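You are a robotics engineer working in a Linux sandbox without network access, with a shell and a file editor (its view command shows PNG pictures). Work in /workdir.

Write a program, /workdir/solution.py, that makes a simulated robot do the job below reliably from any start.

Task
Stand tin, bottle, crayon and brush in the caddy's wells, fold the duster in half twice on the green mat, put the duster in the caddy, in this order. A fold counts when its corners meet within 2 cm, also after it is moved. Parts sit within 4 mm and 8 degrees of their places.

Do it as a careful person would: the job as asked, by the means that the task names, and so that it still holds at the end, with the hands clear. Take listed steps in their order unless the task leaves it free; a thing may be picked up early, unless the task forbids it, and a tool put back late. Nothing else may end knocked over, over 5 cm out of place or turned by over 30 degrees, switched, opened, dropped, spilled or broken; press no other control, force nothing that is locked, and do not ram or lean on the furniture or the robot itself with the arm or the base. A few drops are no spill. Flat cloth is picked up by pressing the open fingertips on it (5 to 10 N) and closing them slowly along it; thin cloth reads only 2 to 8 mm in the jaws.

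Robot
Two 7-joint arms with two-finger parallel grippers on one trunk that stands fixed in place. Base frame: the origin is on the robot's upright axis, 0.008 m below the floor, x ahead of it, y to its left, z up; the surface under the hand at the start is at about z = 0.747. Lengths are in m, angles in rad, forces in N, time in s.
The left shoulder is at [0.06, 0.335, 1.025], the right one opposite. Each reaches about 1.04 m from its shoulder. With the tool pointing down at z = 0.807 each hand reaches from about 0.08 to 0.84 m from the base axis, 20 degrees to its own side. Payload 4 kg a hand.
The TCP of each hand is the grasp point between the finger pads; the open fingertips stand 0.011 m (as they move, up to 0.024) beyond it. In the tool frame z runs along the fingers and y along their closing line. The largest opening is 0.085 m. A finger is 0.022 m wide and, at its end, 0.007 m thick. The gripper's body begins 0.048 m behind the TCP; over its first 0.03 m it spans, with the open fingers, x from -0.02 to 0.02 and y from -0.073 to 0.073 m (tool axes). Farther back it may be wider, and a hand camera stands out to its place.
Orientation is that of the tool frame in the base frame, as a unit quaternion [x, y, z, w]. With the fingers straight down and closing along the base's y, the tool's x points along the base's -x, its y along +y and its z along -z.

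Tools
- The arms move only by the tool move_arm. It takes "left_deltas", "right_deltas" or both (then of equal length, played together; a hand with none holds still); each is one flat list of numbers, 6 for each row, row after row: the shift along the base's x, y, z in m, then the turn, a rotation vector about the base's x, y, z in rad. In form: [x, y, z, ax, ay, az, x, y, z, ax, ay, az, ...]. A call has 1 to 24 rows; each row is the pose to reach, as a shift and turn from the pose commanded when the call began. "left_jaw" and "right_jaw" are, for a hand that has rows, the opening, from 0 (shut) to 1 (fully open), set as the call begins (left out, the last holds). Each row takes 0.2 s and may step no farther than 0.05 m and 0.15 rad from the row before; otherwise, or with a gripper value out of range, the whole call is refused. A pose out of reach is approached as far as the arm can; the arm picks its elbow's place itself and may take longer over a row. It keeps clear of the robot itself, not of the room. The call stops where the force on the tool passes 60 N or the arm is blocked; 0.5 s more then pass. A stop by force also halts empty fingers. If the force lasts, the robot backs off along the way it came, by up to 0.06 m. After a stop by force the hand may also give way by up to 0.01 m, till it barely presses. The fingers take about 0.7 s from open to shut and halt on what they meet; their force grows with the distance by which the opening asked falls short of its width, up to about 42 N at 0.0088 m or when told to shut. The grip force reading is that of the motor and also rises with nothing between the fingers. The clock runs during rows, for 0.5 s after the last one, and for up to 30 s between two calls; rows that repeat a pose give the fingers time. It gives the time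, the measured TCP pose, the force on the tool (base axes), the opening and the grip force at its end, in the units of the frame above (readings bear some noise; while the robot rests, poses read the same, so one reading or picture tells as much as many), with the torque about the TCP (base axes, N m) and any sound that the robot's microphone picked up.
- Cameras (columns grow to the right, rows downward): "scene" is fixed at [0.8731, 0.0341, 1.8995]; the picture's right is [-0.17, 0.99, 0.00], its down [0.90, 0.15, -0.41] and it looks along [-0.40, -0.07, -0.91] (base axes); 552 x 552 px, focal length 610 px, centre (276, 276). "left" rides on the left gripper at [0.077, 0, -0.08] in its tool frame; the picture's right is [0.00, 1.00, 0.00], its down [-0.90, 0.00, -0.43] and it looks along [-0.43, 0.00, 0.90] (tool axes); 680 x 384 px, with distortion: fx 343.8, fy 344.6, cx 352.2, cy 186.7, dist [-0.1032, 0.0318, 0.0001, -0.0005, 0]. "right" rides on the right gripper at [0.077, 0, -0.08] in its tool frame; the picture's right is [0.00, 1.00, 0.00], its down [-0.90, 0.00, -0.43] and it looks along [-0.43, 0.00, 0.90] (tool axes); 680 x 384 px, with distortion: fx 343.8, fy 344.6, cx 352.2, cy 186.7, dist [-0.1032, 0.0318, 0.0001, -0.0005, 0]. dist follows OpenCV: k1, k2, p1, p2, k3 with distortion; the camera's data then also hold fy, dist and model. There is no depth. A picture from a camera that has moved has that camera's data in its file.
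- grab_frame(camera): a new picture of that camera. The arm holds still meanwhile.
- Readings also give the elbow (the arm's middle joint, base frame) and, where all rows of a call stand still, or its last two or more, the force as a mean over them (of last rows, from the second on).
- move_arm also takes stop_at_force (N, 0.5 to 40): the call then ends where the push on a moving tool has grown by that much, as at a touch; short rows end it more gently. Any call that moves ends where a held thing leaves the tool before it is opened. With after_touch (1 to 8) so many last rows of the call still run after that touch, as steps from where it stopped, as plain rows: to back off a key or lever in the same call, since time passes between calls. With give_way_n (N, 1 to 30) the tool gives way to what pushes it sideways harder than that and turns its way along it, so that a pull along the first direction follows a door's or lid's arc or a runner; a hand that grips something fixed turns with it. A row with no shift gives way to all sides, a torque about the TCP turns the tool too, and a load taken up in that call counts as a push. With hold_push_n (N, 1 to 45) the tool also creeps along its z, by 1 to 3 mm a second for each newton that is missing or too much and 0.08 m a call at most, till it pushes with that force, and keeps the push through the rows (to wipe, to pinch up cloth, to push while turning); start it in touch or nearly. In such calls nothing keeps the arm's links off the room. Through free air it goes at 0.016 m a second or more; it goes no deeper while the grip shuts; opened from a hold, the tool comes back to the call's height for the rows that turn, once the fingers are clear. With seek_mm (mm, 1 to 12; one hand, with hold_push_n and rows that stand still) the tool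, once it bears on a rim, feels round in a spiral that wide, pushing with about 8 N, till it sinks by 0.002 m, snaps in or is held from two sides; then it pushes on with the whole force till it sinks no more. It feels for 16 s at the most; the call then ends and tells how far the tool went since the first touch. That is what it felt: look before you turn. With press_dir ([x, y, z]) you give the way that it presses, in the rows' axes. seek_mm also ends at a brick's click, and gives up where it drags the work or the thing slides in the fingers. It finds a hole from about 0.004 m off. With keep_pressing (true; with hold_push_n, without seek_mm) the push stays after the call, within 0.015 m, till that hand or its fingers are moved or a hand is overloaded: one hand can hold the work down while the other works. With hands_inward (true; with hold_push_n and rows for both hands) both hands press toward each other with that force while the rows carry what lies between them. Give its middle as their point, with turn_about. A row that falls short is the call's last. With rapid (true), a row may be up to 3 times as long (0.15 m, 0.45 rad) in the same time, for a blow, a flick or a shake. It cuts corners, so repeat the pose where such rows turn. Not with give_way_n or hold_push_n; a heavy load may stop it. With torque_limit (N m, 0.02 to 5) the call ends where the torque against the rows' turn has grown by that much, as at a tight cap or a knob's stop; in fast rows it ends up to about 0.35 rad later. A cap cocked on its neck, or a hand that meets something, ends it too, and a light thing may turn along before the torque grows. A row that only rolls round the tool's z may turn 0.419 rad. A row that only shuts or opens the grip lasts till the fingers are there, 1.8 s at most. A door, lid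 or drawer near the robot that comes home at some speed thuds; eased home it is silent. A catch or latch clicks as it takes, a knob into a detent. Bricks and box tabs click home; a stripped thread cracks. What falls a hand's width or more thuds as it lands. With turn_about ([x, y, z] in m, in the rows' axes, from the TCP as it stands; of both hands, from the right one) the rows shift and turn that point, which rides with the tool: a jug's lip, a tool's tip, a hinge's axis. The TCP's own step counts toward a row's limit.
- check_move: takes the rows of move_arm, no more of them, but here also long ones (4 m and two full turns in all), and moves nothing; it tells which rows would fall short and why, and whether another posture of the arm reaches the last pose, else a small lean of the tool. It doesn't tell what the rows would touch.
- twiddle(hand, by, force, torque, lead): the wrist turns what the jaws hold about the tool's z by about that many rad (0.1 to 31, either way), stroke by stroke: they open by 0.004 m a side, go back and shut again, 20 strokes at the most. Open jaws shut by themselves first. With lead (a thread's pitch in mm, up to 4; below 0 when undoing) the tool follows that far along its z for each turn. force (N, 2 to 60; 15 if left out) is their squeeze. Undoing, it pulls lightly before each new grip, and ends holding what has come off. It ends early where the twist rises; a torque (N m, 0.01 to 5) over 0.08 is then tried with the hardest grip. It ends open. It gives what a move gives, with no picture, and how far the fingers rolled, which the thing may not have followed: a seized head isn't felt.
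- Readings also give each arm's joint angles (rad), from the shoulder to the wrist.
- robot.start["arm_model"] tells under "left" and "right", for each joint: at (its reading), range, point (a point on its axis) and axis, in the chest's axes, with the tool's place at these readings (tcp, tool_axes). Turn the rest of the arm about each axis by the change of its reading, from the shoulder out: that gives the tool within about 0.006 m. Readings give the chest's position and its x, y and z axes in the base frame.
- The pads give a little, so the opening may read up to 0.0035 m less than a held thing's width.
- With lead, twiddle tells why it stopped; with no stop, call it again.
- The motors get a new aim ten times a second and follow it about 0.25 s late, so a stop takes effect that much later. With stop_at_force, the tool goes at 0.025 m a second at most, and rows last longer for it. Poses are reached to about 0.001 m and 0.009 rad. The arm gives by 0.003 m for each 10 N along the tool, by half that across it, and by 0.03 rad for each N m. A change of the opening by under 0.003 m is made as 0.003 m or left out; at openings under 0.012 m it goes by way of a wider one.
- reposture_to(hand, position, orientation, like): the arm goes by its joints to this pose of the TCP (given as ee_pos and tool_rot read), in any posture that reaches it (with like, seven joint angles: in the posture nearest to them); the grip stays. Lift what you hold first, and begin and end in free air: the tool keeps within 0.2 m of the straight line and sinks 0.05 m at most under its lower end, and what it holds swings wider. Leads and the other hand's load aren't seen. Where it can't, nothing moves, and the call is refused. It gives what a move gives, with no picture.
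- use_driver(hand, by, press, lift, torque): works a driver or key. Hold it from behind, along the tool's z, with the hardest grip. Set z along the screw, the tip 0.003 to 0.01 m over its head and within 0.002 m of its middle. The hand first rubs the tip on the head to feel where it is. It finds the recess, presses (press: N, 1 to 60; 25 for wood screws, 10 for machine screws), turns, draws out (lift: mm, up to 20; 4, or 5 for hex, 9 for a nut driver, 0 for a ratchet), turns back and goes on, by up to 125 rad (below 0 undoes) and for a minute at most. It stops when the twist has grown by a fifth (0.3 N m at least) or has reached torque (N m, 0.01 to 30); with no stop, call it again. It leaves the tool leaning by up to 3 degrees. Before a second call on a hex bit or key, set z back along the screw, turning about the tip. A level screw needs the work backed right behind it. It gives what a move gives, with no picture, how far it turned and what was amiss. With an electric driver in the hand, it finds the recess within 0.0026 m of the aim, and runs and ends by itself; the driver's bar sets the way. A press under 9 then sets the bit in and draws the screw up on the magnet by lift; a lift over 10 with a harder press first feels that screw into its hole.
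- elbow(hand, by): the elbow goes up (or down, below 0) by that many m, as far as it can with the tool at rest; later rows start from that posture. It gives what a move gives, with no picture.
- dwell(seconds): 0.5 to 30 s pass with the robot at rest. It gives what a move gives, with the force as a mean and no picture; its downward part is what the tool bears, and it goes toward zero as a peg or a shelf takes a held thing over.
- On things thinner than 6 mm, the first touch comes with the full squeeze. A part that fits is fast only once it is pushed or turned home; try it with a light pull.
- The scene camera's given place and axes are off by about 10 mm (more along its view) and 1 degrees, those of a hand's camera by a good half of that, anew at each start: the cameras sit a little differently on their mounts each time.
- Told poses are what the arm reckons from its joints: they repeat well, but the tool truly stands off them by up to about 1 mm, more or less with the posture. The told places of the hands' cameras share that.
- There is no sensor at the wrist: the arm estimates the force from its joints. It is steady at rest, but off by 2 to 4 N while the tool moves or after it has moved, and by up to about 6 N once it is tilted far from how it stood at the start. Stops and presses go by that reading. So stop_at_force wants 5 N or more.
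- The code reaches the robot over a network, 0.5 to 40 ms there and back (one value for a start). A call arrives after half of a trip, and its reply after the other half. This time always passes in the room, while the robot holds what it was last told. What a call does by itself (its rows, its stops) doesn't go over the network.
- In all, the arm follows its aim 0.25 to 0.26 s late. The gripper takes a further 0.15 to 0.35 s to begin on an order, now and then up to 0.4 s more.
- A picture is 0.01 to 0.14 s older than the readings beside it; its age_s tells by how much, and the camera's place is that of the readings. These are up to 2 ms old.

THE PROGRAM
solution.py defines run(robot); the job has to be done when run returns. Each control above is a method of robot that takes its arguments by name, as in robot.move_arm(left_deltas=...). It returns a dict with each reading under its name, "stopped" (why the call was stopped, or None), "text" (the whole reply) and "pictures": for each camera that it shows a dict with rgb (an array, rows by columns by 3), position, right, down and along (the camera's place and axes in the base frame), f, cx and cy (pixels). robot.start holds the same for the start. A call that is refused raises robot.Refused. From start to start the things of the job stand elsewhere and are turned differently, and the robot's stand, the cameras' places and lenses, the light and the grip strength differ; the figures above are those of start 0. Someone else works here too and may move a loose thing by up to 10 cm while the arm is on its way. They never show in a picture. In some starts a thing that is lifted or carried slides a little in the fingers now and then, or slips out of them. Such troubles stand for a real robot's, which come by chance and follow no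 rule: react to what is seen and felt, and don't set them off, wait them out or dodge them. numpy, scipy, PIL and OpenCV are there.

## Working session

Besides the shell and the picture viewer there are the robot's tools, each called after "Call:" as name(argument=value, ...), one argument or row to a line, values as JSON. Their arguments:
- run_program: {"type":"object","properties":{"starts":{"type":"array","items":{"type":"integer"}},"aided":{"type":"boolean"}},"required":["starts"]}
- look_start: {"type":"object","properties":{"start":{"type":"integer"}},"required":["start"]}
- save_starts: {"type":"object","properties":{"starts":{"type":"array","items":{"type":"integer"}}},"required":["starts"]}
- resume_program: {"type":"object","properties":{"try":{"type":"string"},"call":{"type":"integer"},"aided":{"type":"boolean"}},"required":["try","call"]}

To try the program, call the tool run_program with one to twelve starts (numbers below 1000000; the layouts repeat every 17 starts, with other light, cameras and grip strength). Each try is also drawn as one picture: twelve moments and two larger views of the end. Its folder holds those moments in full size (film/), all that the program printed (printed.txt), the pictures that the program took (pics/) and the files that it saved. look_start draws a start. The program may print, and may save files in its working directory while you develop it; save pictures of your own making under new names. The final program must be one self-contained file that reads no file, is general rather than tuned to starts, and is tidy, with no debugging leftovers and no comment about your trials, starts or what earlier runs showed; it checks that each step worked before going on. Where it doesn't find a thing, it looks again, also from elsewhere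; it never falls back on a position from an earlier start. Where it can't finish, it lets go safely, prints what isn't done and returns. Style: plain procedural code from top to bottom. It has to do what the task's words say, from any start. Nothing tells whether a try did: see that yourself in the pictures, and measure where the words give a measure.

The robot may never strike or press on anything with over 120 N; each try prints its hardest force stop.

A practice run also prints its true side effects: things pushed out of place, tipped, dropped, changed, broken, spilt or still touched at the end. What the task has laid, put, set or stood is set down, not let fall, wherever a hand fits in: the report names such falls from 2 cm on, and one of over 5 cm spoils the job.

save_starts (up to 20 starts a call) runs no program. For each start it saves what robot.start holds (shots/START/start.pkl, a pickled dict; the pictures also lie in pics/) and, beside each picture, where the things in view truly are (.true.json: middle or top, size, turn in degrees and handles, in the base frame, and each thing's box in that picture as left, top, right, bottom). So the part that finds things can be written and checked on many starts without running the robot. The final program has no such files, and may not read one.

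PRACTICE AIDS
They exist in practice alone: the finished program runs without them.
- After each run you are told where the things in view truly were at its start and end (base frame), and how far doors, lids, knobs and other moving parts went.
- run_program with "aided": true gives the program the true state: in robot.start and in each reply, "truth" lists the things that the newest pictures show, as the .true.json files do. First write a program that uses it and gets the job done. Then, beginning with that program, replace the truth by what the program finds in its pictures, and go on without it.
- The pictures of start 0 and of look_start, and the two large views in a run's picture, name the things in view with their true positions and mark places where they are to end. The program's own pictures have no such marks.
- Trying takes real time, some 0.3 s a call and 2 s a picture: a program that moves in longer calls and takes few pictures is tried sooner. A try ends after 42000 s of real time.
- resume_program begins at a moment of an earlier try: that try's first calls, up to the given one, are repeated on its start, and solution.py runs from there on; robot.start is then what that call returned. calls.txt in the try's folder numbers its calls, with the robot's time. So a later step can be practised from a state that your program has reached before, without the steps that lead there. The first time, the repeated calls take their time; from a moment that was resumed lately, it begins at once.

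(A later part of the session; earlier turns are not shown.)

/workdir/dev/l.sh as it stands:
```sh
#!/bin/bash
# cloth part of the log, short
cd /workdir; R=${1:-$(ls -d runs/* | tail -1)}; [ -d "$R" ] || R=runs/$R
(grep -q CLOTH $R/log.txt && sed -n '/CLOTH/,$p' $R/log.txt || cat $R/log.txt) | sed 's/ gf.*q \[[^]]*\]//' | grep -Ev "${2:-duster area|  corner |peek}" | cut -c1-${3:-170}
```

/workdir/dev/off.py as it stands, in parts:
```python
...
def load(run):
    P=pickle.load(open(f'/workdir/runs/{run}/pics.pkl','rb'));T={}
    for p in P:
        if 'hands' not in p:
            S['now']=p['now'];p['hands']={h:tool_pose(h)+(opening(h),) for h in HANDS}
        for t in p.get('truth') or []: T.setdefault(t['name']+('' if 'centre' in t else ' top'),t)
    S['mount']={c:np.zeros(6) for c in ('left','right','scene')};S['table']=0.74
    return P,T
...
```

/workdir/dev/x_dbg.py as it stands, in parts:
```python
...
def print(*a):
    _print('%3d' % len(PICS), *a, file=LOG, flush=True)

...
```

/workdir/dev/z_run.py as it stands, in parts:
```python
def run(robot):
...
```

```bash
cd /workdir; for r in runs/030_*; do echo == $r; dev/l.sh $r "" 150; done
```

```text
== runs/030_start1
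 44 CLOTH [0.517 0.08  0.109]
 46 ROUND 0 216.2 area 0.24 [0, 0, 1, 0] h [0.029 0.011 0.001 0.015] depth [0.06  0.033 0.006 0.02 ]
 46    hems [] None
 47    pinched {'left': ([0.426, 0.136], 0.0019)}
 49    untuck right [ 0.466 -0.062  0.749] 0.015
 50    untuck right [ 0.467 -0.065  0.749] 0.021
 51    kite (np.float64(0.404), np.float64(0.43), array([0.09, 0.04]))
 51    pinched {'right': ([0.53, -0.029], 0.0022)}
 53 ROUND 1 321.2 area 0.54 [0, 0, 0, 0] h [0.002 0.007 0.006 0.011] depth [0.005 0.06  0.047 0.006]
 53    hems [(np.float64(0.4), [[0.63, 0.28], [0.44, 0.06]])] 0.82
 53    pinched {'left': ([0.627, 0.234], 0.0033), 'right': ([0.489, 0.072], 0.0019)}
 55 ROUND 2 357.4 area 0.82 [0, 0, 1, 1] h [0.007 0.006 0.001 0.004] depth [0.041 0.008 0.009 0.009]
 55    untuck left [0.597 0.206 0.749] 0.041
 55    untuck left [0.379 0.208 0.749] 0.015
 57 ROUND 3 395.1 area 0.89 [0, 1, 1, 1] h [0.003 0.009 0.002 0.005] depth [0.009 0.005 0.01  0.008]
 57    untuck left [0.608 0.218 0.749] 0.015
 57    uncurl left [0.342 0.213 0.749] 0.005
 57    pinched {'left': ([0.363, 0.196], 0.0019)}
 59 ROUND 4 438.5 area 0.92 [0, 1, 1, 1] h [ 0.003  0.009 -0.     0.004] depth [0.009 0.005 0.009 0.008]
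 59    untuck left [0.62  0.221 0.749] 0.015
 59    uncurl left [0.346 0.217 0.749] 0.005
 59    pinched {'left': ([0.367, 0.2], 0.0019)}
 61 ROUND 5 481.3 area 0.91 [1, 1, 1, 1] h [0.002 0.009 0.001 0.005] depth [0.009 0.005 0.009 0.009]
 61    hems [(np.float64(0.48), [[0.69, -0.06], [0.63, 0.23]])] -0.07
 61    pinched {'right': ([0.651, -0.023], 0.0019), 'left': ([0.613, 0.181], 0.0019)}
 63 ROUND 6 514.1 area 0.93 [1, 1, 1, 1] h [-0.     0.01  -0.001  0.004] depth [0.009 0.006 0.009 0.007]
 63    uncurl left [0.356 0.235 0.749] 0.006
 63    pinched {'left': ([0.376, 0.217], 0.0019)}
 65 ROUND 7 543.7 area 0.92 [1, 1, 1, 1] h [0.002 0.01  0.001 0.004] depth [0.008 0.005 0.009 0.008]
 65    uncurl left [0.353 0.237 0.749] 0.005
 65    pinched {'left': ([0.373, 0.219], 0.0019)}
 67 ROUND 8 572.7 area 0.91 [1, 1, 1, 1] h [0.    0.01  0.001 0.005] depth [0.008 0.005 0.01  0.008]
 67    uncurl left [0.353 0.239 0.749] 0.005
 67    pinched {'left': ([0.373, 0.221], 0.0019)}
 69 ROUND 9 602.8 area 0.90 [1, 1, 1, 1] h [ 0.001  0.011 -0.001  0.005] depth [0.009 0.005 0.01  0.008]
 69    hems [(np.float64(0.41), [[0.68, -0.05], [0.65, 0.25]])] -0.0
 69    pinched {'right': ([0.646, -0.009], 0.0019), 'left': ([0.622, 0.208], 0.0019)}
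 69 FAILED the duster would not lie flat
== runs/030_start12
 36 CLOTH [0.49  0.268 0.135]
 38 ROUND 0 196.4 area 0.24 [0, 0, 1, 0] h [ 0.037  0.015 -0.001  0.033] depth [0.005 0.028 0.005 0.021]
 38    hems [] None
 39    pinched {'left': ([0.385, 0.303], 0.002)}
 41    kite (np.float64(0.394), np.float64(0.51), array([0.08, 0.16]))
 41   !short [0.49  0.181 0.781] 252.6 right [0.4862, 0.1788, 0.7733] F [0.0, -0.2, -1.4] w 0.002 
 41    pinched {'right': ([0.488, 0.179], 0.002)}
 43 ROUND 1 275.6 area 0.48 [0, 1, 0, 0] h [ 0.014 -0.     0.    -0.   ] depth [0.005 0.009 0.005 0.038]
 43    hems [(np.float64(0.41), [[0.61, 0.47], [0.44, 0.24]])] 0.8
 43   !short [0.613 0.417 0.781] 288.9 left [0.6113, 0.4174, 0.7763] F [-2.1, -1.7, -1.8] w 0.0039 
 43   !short [0.481 0.251 0.781] 288.9 right [0.4802, 0.2485, 0.7721] F [-0.6, 0.4, -1.1] w 0.002 
 43    pinched {'left': ([0.612, 0.417], 0.0039), 'right': ([0.483, 0.251], 0.002)}
 45 ROUND 2 314.7 area 0.65 [0, 0, 1, 1] h [ 0.013 -0.002  0.003  0.   ] depth [0.015 0.005 0.008 0.006]
 45    hems [(np.float64(0.46), [[0.36, 0.1], [0.64, 0.13]])] -1.55
 45    pinched {'left': ([0.401, 0.133], 0.002), 'right': ([0.601, 0.157], 0.0016)}
 47 ROUND 3 355.0 area 0.88 [1, 1, 1, 1] h [-0.     0.021  0.005  0.008] depth [0.005 0.009 0.007 0.009]
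 47    uncurl left [0.321 0.377 0.744] 0.009
 47    pinched {'left': ([0.34, 0.365], 0.0016)}
 47    uncurl right [0.654 0.162 0.744] 0.009
 49 ROUND 4 387.2 area 0.91 [1, 1, 1, 1] h [-0.    -0.002  0.006  0.009] depth [0.005 0.008 0.008 0.009]
 49    uncurl right [0.654 0.165 0.744] 0.009
 51 ROUND 5 394.1 area 0.91 [1, 1, 1, 1] h [0.    0.002 0.006 0.01 ] depth [0.005 0.007 0.007 0.008]
 51    uncurl right [0.654 0.164 0.744] 0.008
 53 ROUND 6 401.0 area 0.90 [1, 1, 1, 1] h [0.    0.004 0.004 0.009] depth [0.006 0.007 0.008 0.008]
 53    hems [(np.float64(0.53), [[0.6, 0.46], [0.31, 0.39]])] -0.05
 53   !short [0.584 0.418 0.78 ] 411.2 left [0.582, 0.4186, 0.7751] F [-0.2, 0.1, -1.2] w 0.0023 
 53   !short [0.628 0.188 0.782] 411.2 right [0.6244, 0.186, 0.7713] F [0.7, -0.8, -0.1] w 0.0016 
 53    pinched {'right': ([0.626, 0.198], 0.0016), 'left': ([0.583, 0.42], 0.0023)}
 55 ROUND 7 433.1 area 0.80 [1, 1, 1, 1] h [0.001 0.001 0.003 0.012] depth [0.005 0.008 0.005 0.005]
 55    hems [(np.float64(0.49), [[0.62, 0.43], [0.33, 0.38]])] None
 56    pinched {'left': ([0.349, 0.362], 0.002)}
 58    kite (np.float64(0.386), np.float64(0.44), array([0.12, 0.11]))
 58   !short [0.472 0.189 0.783] 481.7 right [0.4716, 0.187, 0.7737] F [-0.2, 0.5, -0.8] w 0.002 
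 58    pinched {'right': ([0.473, 0.188], 0.002)}
 60 ROUND 8 505.1 area 0.62 [0, 1, 1, 0] h [0.01  0.001 0.    0.003] depth [0.005 0.009 0.011 0.026]
 60    hems [(np.float64(0.36), [[0.59, 0.45], [0.4, 0.27]])] 0.93
 60   !short [0.584 0.406 0.781] 517.4 left [0.5824, 0.4066, 0.7757] F [-0.5, -2.3, -1.1] w 0.0016 
 60   !short [0.449 0.274 0.781] 517.4 right [0.4474, 0.2721, 0.7727] F [-1.0, 0.0, -2.7] w 0.0016 
 60    pinched {'left': ([0.583, 0.407], 0.0016), 'right': ([0.45, 0.275], 0.0016)}
 62 ROUND 9 542.5 area 0.95 [1, 1, 1, 1] h [ 0.001  0.    -0.     0.004] depth [0.005 0.005 0.008 0.005]
 62    sides [0.304 0.314 0.287 0.304] [0.436 0.419]
 62 FAILED the duster would not lie flat
== runs/030_start3
 44 CLOTH [ 0.519  0.021 -0.022]
 46 ROUND 0 242.8 area 0.17 [0, 0, 0, 0] h [0.024 0.048 0.008 0.051] depth [0.005 0.022 0.011 0.022]
 46    hems [] None
 47    pinched {'left': ([0.498, 0.216], 0.0032)}
 49    kite None
 51 ROUND 1 286.6 area 0.40 [0, 1, 0, 0] h [ 0.021 -0.     0.003 -0.   ] depth [0.03  0.01  0.007 0.019]
 51    hems [(np.float64(0.26), [[0.58, -0.04], [0.72, 0.13]])] None
 52    pinched {'left': ([0.474, 0.047], 0.002)}
 54    kite (np.float64(0.331), np.float64(0.1), array([0.02, 0.06]))
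 56 ROUND 2 336.2 area 0.36 [0, 1, 1, 0] h [ 0.002  0.004  0.016 -0.   ] depth [0.019 0.064 0.012 0.008]
 56    hems [(np.float64(0.21), [[0.62, 0.15], [0.49, 0.04]])] None
 57    pinched {'left': ([0.571, -0.085], 0.0024)}
 59    kite None
 61 ROUND 3 384.1 area 0.34 [1, 0, 1, 1] h [0.009 0.001 0.001 0.002] depth [0.015 0.005 0.006 0.008]
 61    hems [(np.float64(0.34), [[0.7, 0.21], [0.43, 0.06]])] 1.03
 61    pinched {'left': ([0.677, 0.169], 0.0024), 'right': ([0.481, 0.056], 0.0015)}
 63 ROUND 4 421.0 area 0.54 [0, 0, 1, 0] h [0.005 0.019 0.01  0.004] depth [0.065 0.005 0.01  0.035]
 63    hems [(np.float64(0.47), [[0.41, -0.15], [0.65, 0.02]])] 0.94
 63    pinched {'right': ([0.431, -0.104], 0.0015), 'left': ([0.604, 0.018], 0.002)}
 65 ROUND 5 456.5 area 0.74 [1, 1, 1, 0] h [0.    0.001 0.011 0.027] depth [0.006 0.009 0.007 0.011]
 65    hems [(np.float64(0.52), [[0.66, 0.17], [0.37, 0.15]])] -1.67
 65   !short [0.417 0.121 0.772] 468.3 left [0.4155, 0.1227, 0.7674] F [1.7, 0.6, -2.3] w 0.002 
 65   !short [0.623 0.139 0.774] 468.3 right [0.6225, 0.1366, 0.7659] F [0.2, 0.3, 0.5] w 0.002 
 65    pinched {'right': ([0.627, 0.138], 0.002), 'left': ([0.416, 0.122], 0.002)}
 67 ROUND 6 493.1 area 0.89 [1, 1, 1, 0] h [0.003 0.01  0.008 0.008] depth [0.006 0.01  0.007 0.015]
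 67    uncurl right [ 0.358 -0.103  0.735] 0.01
 67    pinched {'right': ([0.375, -0.089], 0.0013)}
 67    untuck left [0.647 0.157 0.735] 0.015
 69 ROUND 7 539.5 area 0.97 [1, 1, 1, 1] h [ 0.001  0.008  0.004 -0.   ] depth [0.006 0.01  0.008 0.017]
 69    uncurl right [ 0.346 -0.115  0.735] 0.01
 69    pinched {'right': ([0.363, -0.1], 0.0013)}
 71 ROUND 8 568.0 area 0.96 [1, 1, 1, 1] h [0.003 0.003 0.005 0.001] depth [0.006 0.009 0.006 0.013]
 71    sides [0.311 0.309 0.297 0.295] [0.436 0.421]
 73 ROUND 9 586.1 area 0.98 [1, 1, 1, 1] h [ 0.002  0.004  0.006 -0.   ] depth [0.006 0.009 0.007 0.012]
 73    sides [0.306 0.313 0.314 0.297] [0.44  0.429]
 73 FAILED the duster would not lie flat
== runs/030_start6
 36 CLOTH [ 0.595  0.016 -0.039]
 38 ROUND 0 190.1 area 0.22 [0, 0, 1, 0] h [0.027 0.022 0.022 0.044] depth [0.005 0.037 0.012 0.015]
 38    hems [] None
 39    pinched {'left': ([0.507, 0.04], 0.0029)}
 41    untuck right [ 0.603 -0.097  0.745] 0.023
 42    untuck right [ 0.6   -0.114  0.745] 0.018
 43    kite None
 45 ROUND 1 272.5 area 0.30 [0, 0, 0, 0] h [-0.001  0.005  0.035 -0.002] depth [0.015 0.05  0.014 0.015]
 45    hems [(np.float64(0.27), [[0.76, 0.17], [0.58, 0.03]])] None
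 46   !short [ 0.644 -0.124  0.783] 290.8 left [0.6417, -0.1221, 0.7755] F [0.4, 0.6, -1.8] w 0.0029 
 46    pinched {'left': ([0.645, -0.128], 0.0029)}
 48    kite (np.float64(0.39), np.float64(0.4), array([0.05, 0.06]))
 48    pinched {'right': ([0.498, -0.029], 0.0076)}
 50 ROUND 2 340.0 area 0.45 [0, 0, 0, 0] h [0.01  0.004 0.002 0.011] depth [0.016 0.033 0.071 0.005]
 50    hems [(np.float64(0.3), [[0.74, -0.1], [0.77, 0.17]])] 0.08
 50    pinched {'right': ([0.717, -0.053], 0.0025), 'left': ([0.74, 0.139], 0.0029)}
 52 ROUND 3 372.1 area 0.40 [0, 0, 0, 0] h [0.013 0.006 0.009 0.007] depth [0.012 0.124 0.043 0.005]
 52    hems [(np.float64(0.27), [[0.69, 0.13], [0.53, -0.03]])] None
 53    pinched {'left': ([0.565, -0.028], 0.0)}
 55 ROUND 4 393.7 area 0.40 [0, 1, 0, 0] h [0.013 0.004 0.023 0.006] depth [0.012 0.126 0.06  0.011]
 55    hems [(np.float64(0.29), [[0.72, -0.12], [0.73, 0.17]])] -0.0
 55   !short [0.699 0.127 0.782] 405.1 left [0.697, 0.1279, 0.7741] F [0.6, -0.1, -1.5] w 0.0025 
 55   !short [ 0.691 -0.078  0.781] 405.1 right [0.6901, -0.0791, 0.7755] F [0.6, 0.0, -0.7] w 0.0032 
 55    pinched {'right': ([0.691, -0.079], 0.0032), 'left': ([0.699, 0.127], 0.0025)}
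 57 ROUND 5 426.6 area 0.40 [0, 1, 0, 0] h [ 0.001  0.     0.012 -0.   ] depth [0.006 0.008 0.016 0.076]
 57    hems [(np.float64(0.28), [[0.69, 0.11], [0.54, -0.03]])] None
 58    pinched {'left': ([0.567, -0.032], 0.0014)}
 60    kite (np.float64(0.371), np.float64(0.13), array([0.07, 0.08]))
 60    pinched {'right': ([0.523, 0.012], 0.0022)}
 62 ROUND 6 501.4 area 0.42 [0, 0, 0, 1] h [0.003 0.005 0.001 0.016] depth [0.005 0.031 0.016 0.008]
 62    hems [(np.float64(0.34), [[0.71, 0.16], [0.54, -0.01]])] 0.74
 62    pinched {'left': ([0.705, 0.11], 0.0022), 'right': ([0.59, -0.006], 0.0022)}
 64 ROUND 7 537.5 area 0.56 [0, 0, 0, 1] h [0.01  0.023 0.01  0.018] depth [0.02  0.009 0.007 0.008]
 64    hems [(np.float64(0.37), [[0.73, 0.03], [0.44, 0.15]])] -1.23
 64   !short [0.464 0.105 0.782] 550.2 left [0.4622, 0.1048, 0.7769] F [-0.6, 0.3, -1.8] w 0.0022 
 64   !short [0.684 0.02  0.783] 550.2 right [0.6811, 0.0177, 0.7752] F [0.4, -0.4, -1.4] w 0.0022 
 64    pinched {'right': ([0.684, 0.017], 0.0022), 'left': ([0.463, 0.105], 0.0022)}
 66 ROUND 8 574.8 area 0.62 [1, 1, 1, 0] h [0.023 0.008 0.014 0.016] depth [0.013 0.005 0.009 0.019]
 66    hems [(np.float64(0.47), [[0.52, 0.13], [0.57, -0.17]])] -0.22
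 66    pinched {'left': ([0.55, 0.092], 0.0022), 'right': ([0.59, -0.123], 0.0014)}
 68 ROUND 9 605.7 area 0.92 [0, 1, 1, 0] h [0.021 0.011 0.009 0.021] depth [0.01  0.006 0.005 0.013]
 68    uncurl left [0.454 0.16  0.745] 0.01
 68    pinched {'left': ([0.47, 0.145], 0.0022)}
 68    uncurl right [ 0.435 -0.124  0.745] 0.006
 68    pinched {'right': ([0.454, -0.106], 0.0014)}
 68    uncurl right [ 0.737 -0.133  0.745] 0.005
 68    pinched {'right': ([0.718, -0.113], 0.0014)}
 68    uncurl left [0.73  0.154 0.745] 0.013
 68    pinched {'left': ([0.716, 0.14], 0.0014)}
 68 FAILED the duster would not lie flat
== runs/030_start9
 42 CLOTH [0.537 0.085 0.257]
 44 ROUND 0 214.8 area 0.25 [1, 1, 0, 0] h [ 0.025 -0.003 -0.001  0.026] depth [0.019 0.009 0.01  0.026]
 44    hems [] None
 45    pinched {'left': ([0.386, 0.159], 0.0024)}
 47    kite (np.float64(0.348), np.float64(0.6), array([0.09, 0.1 ]))
 49 ROUND 1 265.1 area 0.38 [1, 0, 0, 1] h [0.005 0.005 0.007 0.006] depth [0.008 0.017 0.021 0.007]
 49    hems [(np.float64(0.19), [[0.61, 0.01], [0.68, 0.18]])] None
 50    pinched {'left': ([0.527, 0.01], 0.0024)}
 52    kite (np.float64(0.396), np.float64(0.07), array([0.1 , 0.04]))
 52    pinched {'right': ([0.502, 0.02], 0.0035)}
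 54 ROUND 2 336.3 area 0.38 [0, 0, 0, 1] h [-0.     0.007  0.007 -0.007] depth [0.005 0.055 0.016 0.012]
 54    hems [(np.float64(0.28), [[0.74, -0.0], [0.64, 0.21]])] None
 55    pinched {'left': ([0.569, 0.038], 0.002)}
 57    kite (np.float64(0.364), np.float64(0.49), array([0.15, 0.09]))
 59 ROUND 3 385.8 area 0.48 [0, 1, 0, 1] h [0.005 0.013 0.013 0.007] depth [0.025 0.013 0.02  0.006]
 59    hems [(np.float64(0.31), [[0.64, 0.01], [0.7, 0.27]])] 0.49
 59    pinched {'right': ([0.617, 0.054], 0.0024), 'left': ([0.661, 0.241], 0.0073)}
 61 ROUND 4 423.7 area 0.66 [0, 1, 1, 0] h [ 0.005 -0.006  0.003  0.007] depth [0.026 0.008 0.007 0.018]
 61    hems [(np.float64(0.36), [[0.4, 0.12], [0.56, -0.1]])] -0.36
 61    pinched {'left': ([0.45, 0.104], 0.0024), 'right': ([0.564, -0.055], 0.002)}
 63 ROUND 5 459.6 area 0.88 [1, 1, 1, 1] h [ 0.001 -0.004  0.011  0.001] depth [0.006 0.009 0.009 0.005]
 63    uncurl right [ 0.469 -0.077  0.736] 0.009
 63    pinched {'right': ([0.48, -0.057], 0.0)}
 65 ROUND 6 489.5 area 0.89 [1, 1, 1, 1] h [-0.002 -0.001  0.016  0.   ] depth [0.006 0.006 0.006 0.006]
 65    uncurl right [ 0.45  -0.102  0.736] 0.006
 65    pinched {'right': ([0.463, -0.079], 0.0)}
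 67 ROUND 7 518.0 area 0.90 [1, 1, 1, 1] h [-0.002  0.003  0.014  0.004] depth [0.005 0.008 0.006 0.007]
 67    uncurl right [ 0.429 -0.125  0.736] 0.006
 67    pinched {'right': ([0.442, -0.103], 0.0)}
 69 ROUND 8 547.1 area 0.88 [1, 0, 1, 1] h [-0.001  0.001  0.015  0.003] depth [0.005 0.008 0.007 0.005]
 69    hems [(np.float64(0.53), [[0.67, -0.1], [0.61, 0.2]])] 0.07
 69    pinched {'right': ([0.632, -0.067], 0.002), 'left': ([0.59, 0.157], 0.002)}
 71 ROUND 9 577.6 area 0.95 [1, 1, 1, 1] h [-0.001 -0.003 -0.001 -0.001] depth [0.006 0.009 0.007 0.006]
 71    sides [0.311 0.288 0.301 0.307] [0.427 0.427]
 71 FAILED the duster would not lie flat
```

```bash
cd /workdir && cat > dev/w.sh <<'E'
#!/bin/bash
# w.sh scale ncols run[:first[:last]]... ; only the pictures of rounds unless ALL=1
cd /workdir; python3 - "$@" <<'P'
import sys,glob,cv2,re,os,numpy as np
sc,nc=float(sys.argv[1]),int(sys.argv[2]); ims=[]
for a in sys.argv[3:]:
    R,*ab=a.split(':'); ab=[int(x) for x in ab]+[0,9999][len(ab):]; R='runs/'+R
    ns={int(l.split()[0]) for l in open(R+'/log.txt') if re.search('ROUND|FOLD|STOWED',l)}
    ims+=[cv2.imread(f) for f in sorted(glob.glob(R+'/d[0-9]*.png')) for n in [int(f.split('/d')[-1][:3])] if ab[0]<=n<=ab[1] and (os.environ.get('ALL') or n in ns)]
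    if not os.environ.get('PACK'): ims+=[np.zeros((360,360,3),np.uint8)]*(-len(ims)%nc)
ims+=[np.zeros((360,360,3),np.uint8)]*(-len(ims)%nc)
o=np.vstack([np.hstack(ims[i:i+nc]) for i in range(0,len(ims),nc)]);cv2.imwrite('dev/t.png',cv2.resize(o,None,fx=sc,fy=sc,interpolation=cv2.INTER_AREA))
P
E
chmod +x dev/w.sh; dev/w.sh 0.55 10 030_start{1,12,3,6,9}; python3 - <<'P'
import json,glob
for s in range(17):
    t=json.load(open(glob.glob(f'/workdir/shots/{s}/pics/*scene.true.json')[0]))
    t=t if isinstance(t,list) else t.get('things',t)
    print(s,[(x['name'],x.get('centre') or x.get('top'),x.get('yaw')) for x in t if x['name'] in('caddy','green mat')][:2], end=' | ')
P
```

```text
0 [('caddy', [0.52, -0.303, 0.76], -90.0), ('green mat', [0.649, -0.023, 0.747], 89.0)] | 1 [('caddy', [0.531, -0.255, 0.761], -82.0), ('green mat', [0.618, 0.039, 0.748], 96.0)] | 2 [('caddy', [0.625, -0.274, 0.75], -80.0), ('green mat', [0.706, 0.01, 0.737], 99.0)] | 3 [('caddy', [0.572, -0.255, 0.747], -89.0), ('green mat', [0.622, -0.061, 0.734], 88.0)] | 4 [('caddy', [0.743, -0.21, 0.756], 94.0), ('green mat', [0.686, 0.054, 0.743], 102.0)] | 5 [('caddy', [0.691, -0.337, 0.748], -108.0), ('green mat', [0.73, -0.123, 0.735], 88.0)] | 6 [('caddy', [0.56, -0.394, 0.757], -94.0), ('green mat', [0.725, -0.088, 0.744], 87.0)] | 7 [('caddy', [0.574, -0.454, 0.746], -110.0), ('green mat', [0.654, -0.172, 0.733], 77.0)] | 8 [('caddy', [0.536, -0.235, 0.759], -89.0), ('green mat', [0.682, 0.086, 0.746], 93.0)] | 9 [('caddy', [0.65, -0.247, 0.748], -83.0), ('green mat', [0.693, 0.015, 0.735], 104.0)] | 10 [('caddy', [0.585, -0.165, 0.76], -83.0), ('green mat', [0.661, 0.054, 0.747], 92.0)] | 11 [('caddy', [0.739, -0.237, 0.756], -71.0), ('green mat', [0.702, 0.046, 0.743], 99.0)] | 12 [('caddy',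 [0.495, -0.105, 0.756], -176.0), ('green mat', [0.607, 0.163, 0.743], 98.0)] | 13 [('caddy', [0.512, -0.404, 0.744], 75.0), ('green mat', [0.669, -0.101, 0.731], 90.0)] | 14 [('caddy', [0.692, -0.29, 0.748], -11.0), ('green mat', [0.655, 0.008, 0.735], 87.0)] | 15 [('caddy', [0.529, -0.422, 0.754], -89.0), ('green mat', [0.687, -0.132, 0.741], 83.0)] | 16 [('caddy', [0.448, -0.195, 0.76], -89.0), ('green mat', [0.581, 0.129, 0.747], 94.0)] | 
```

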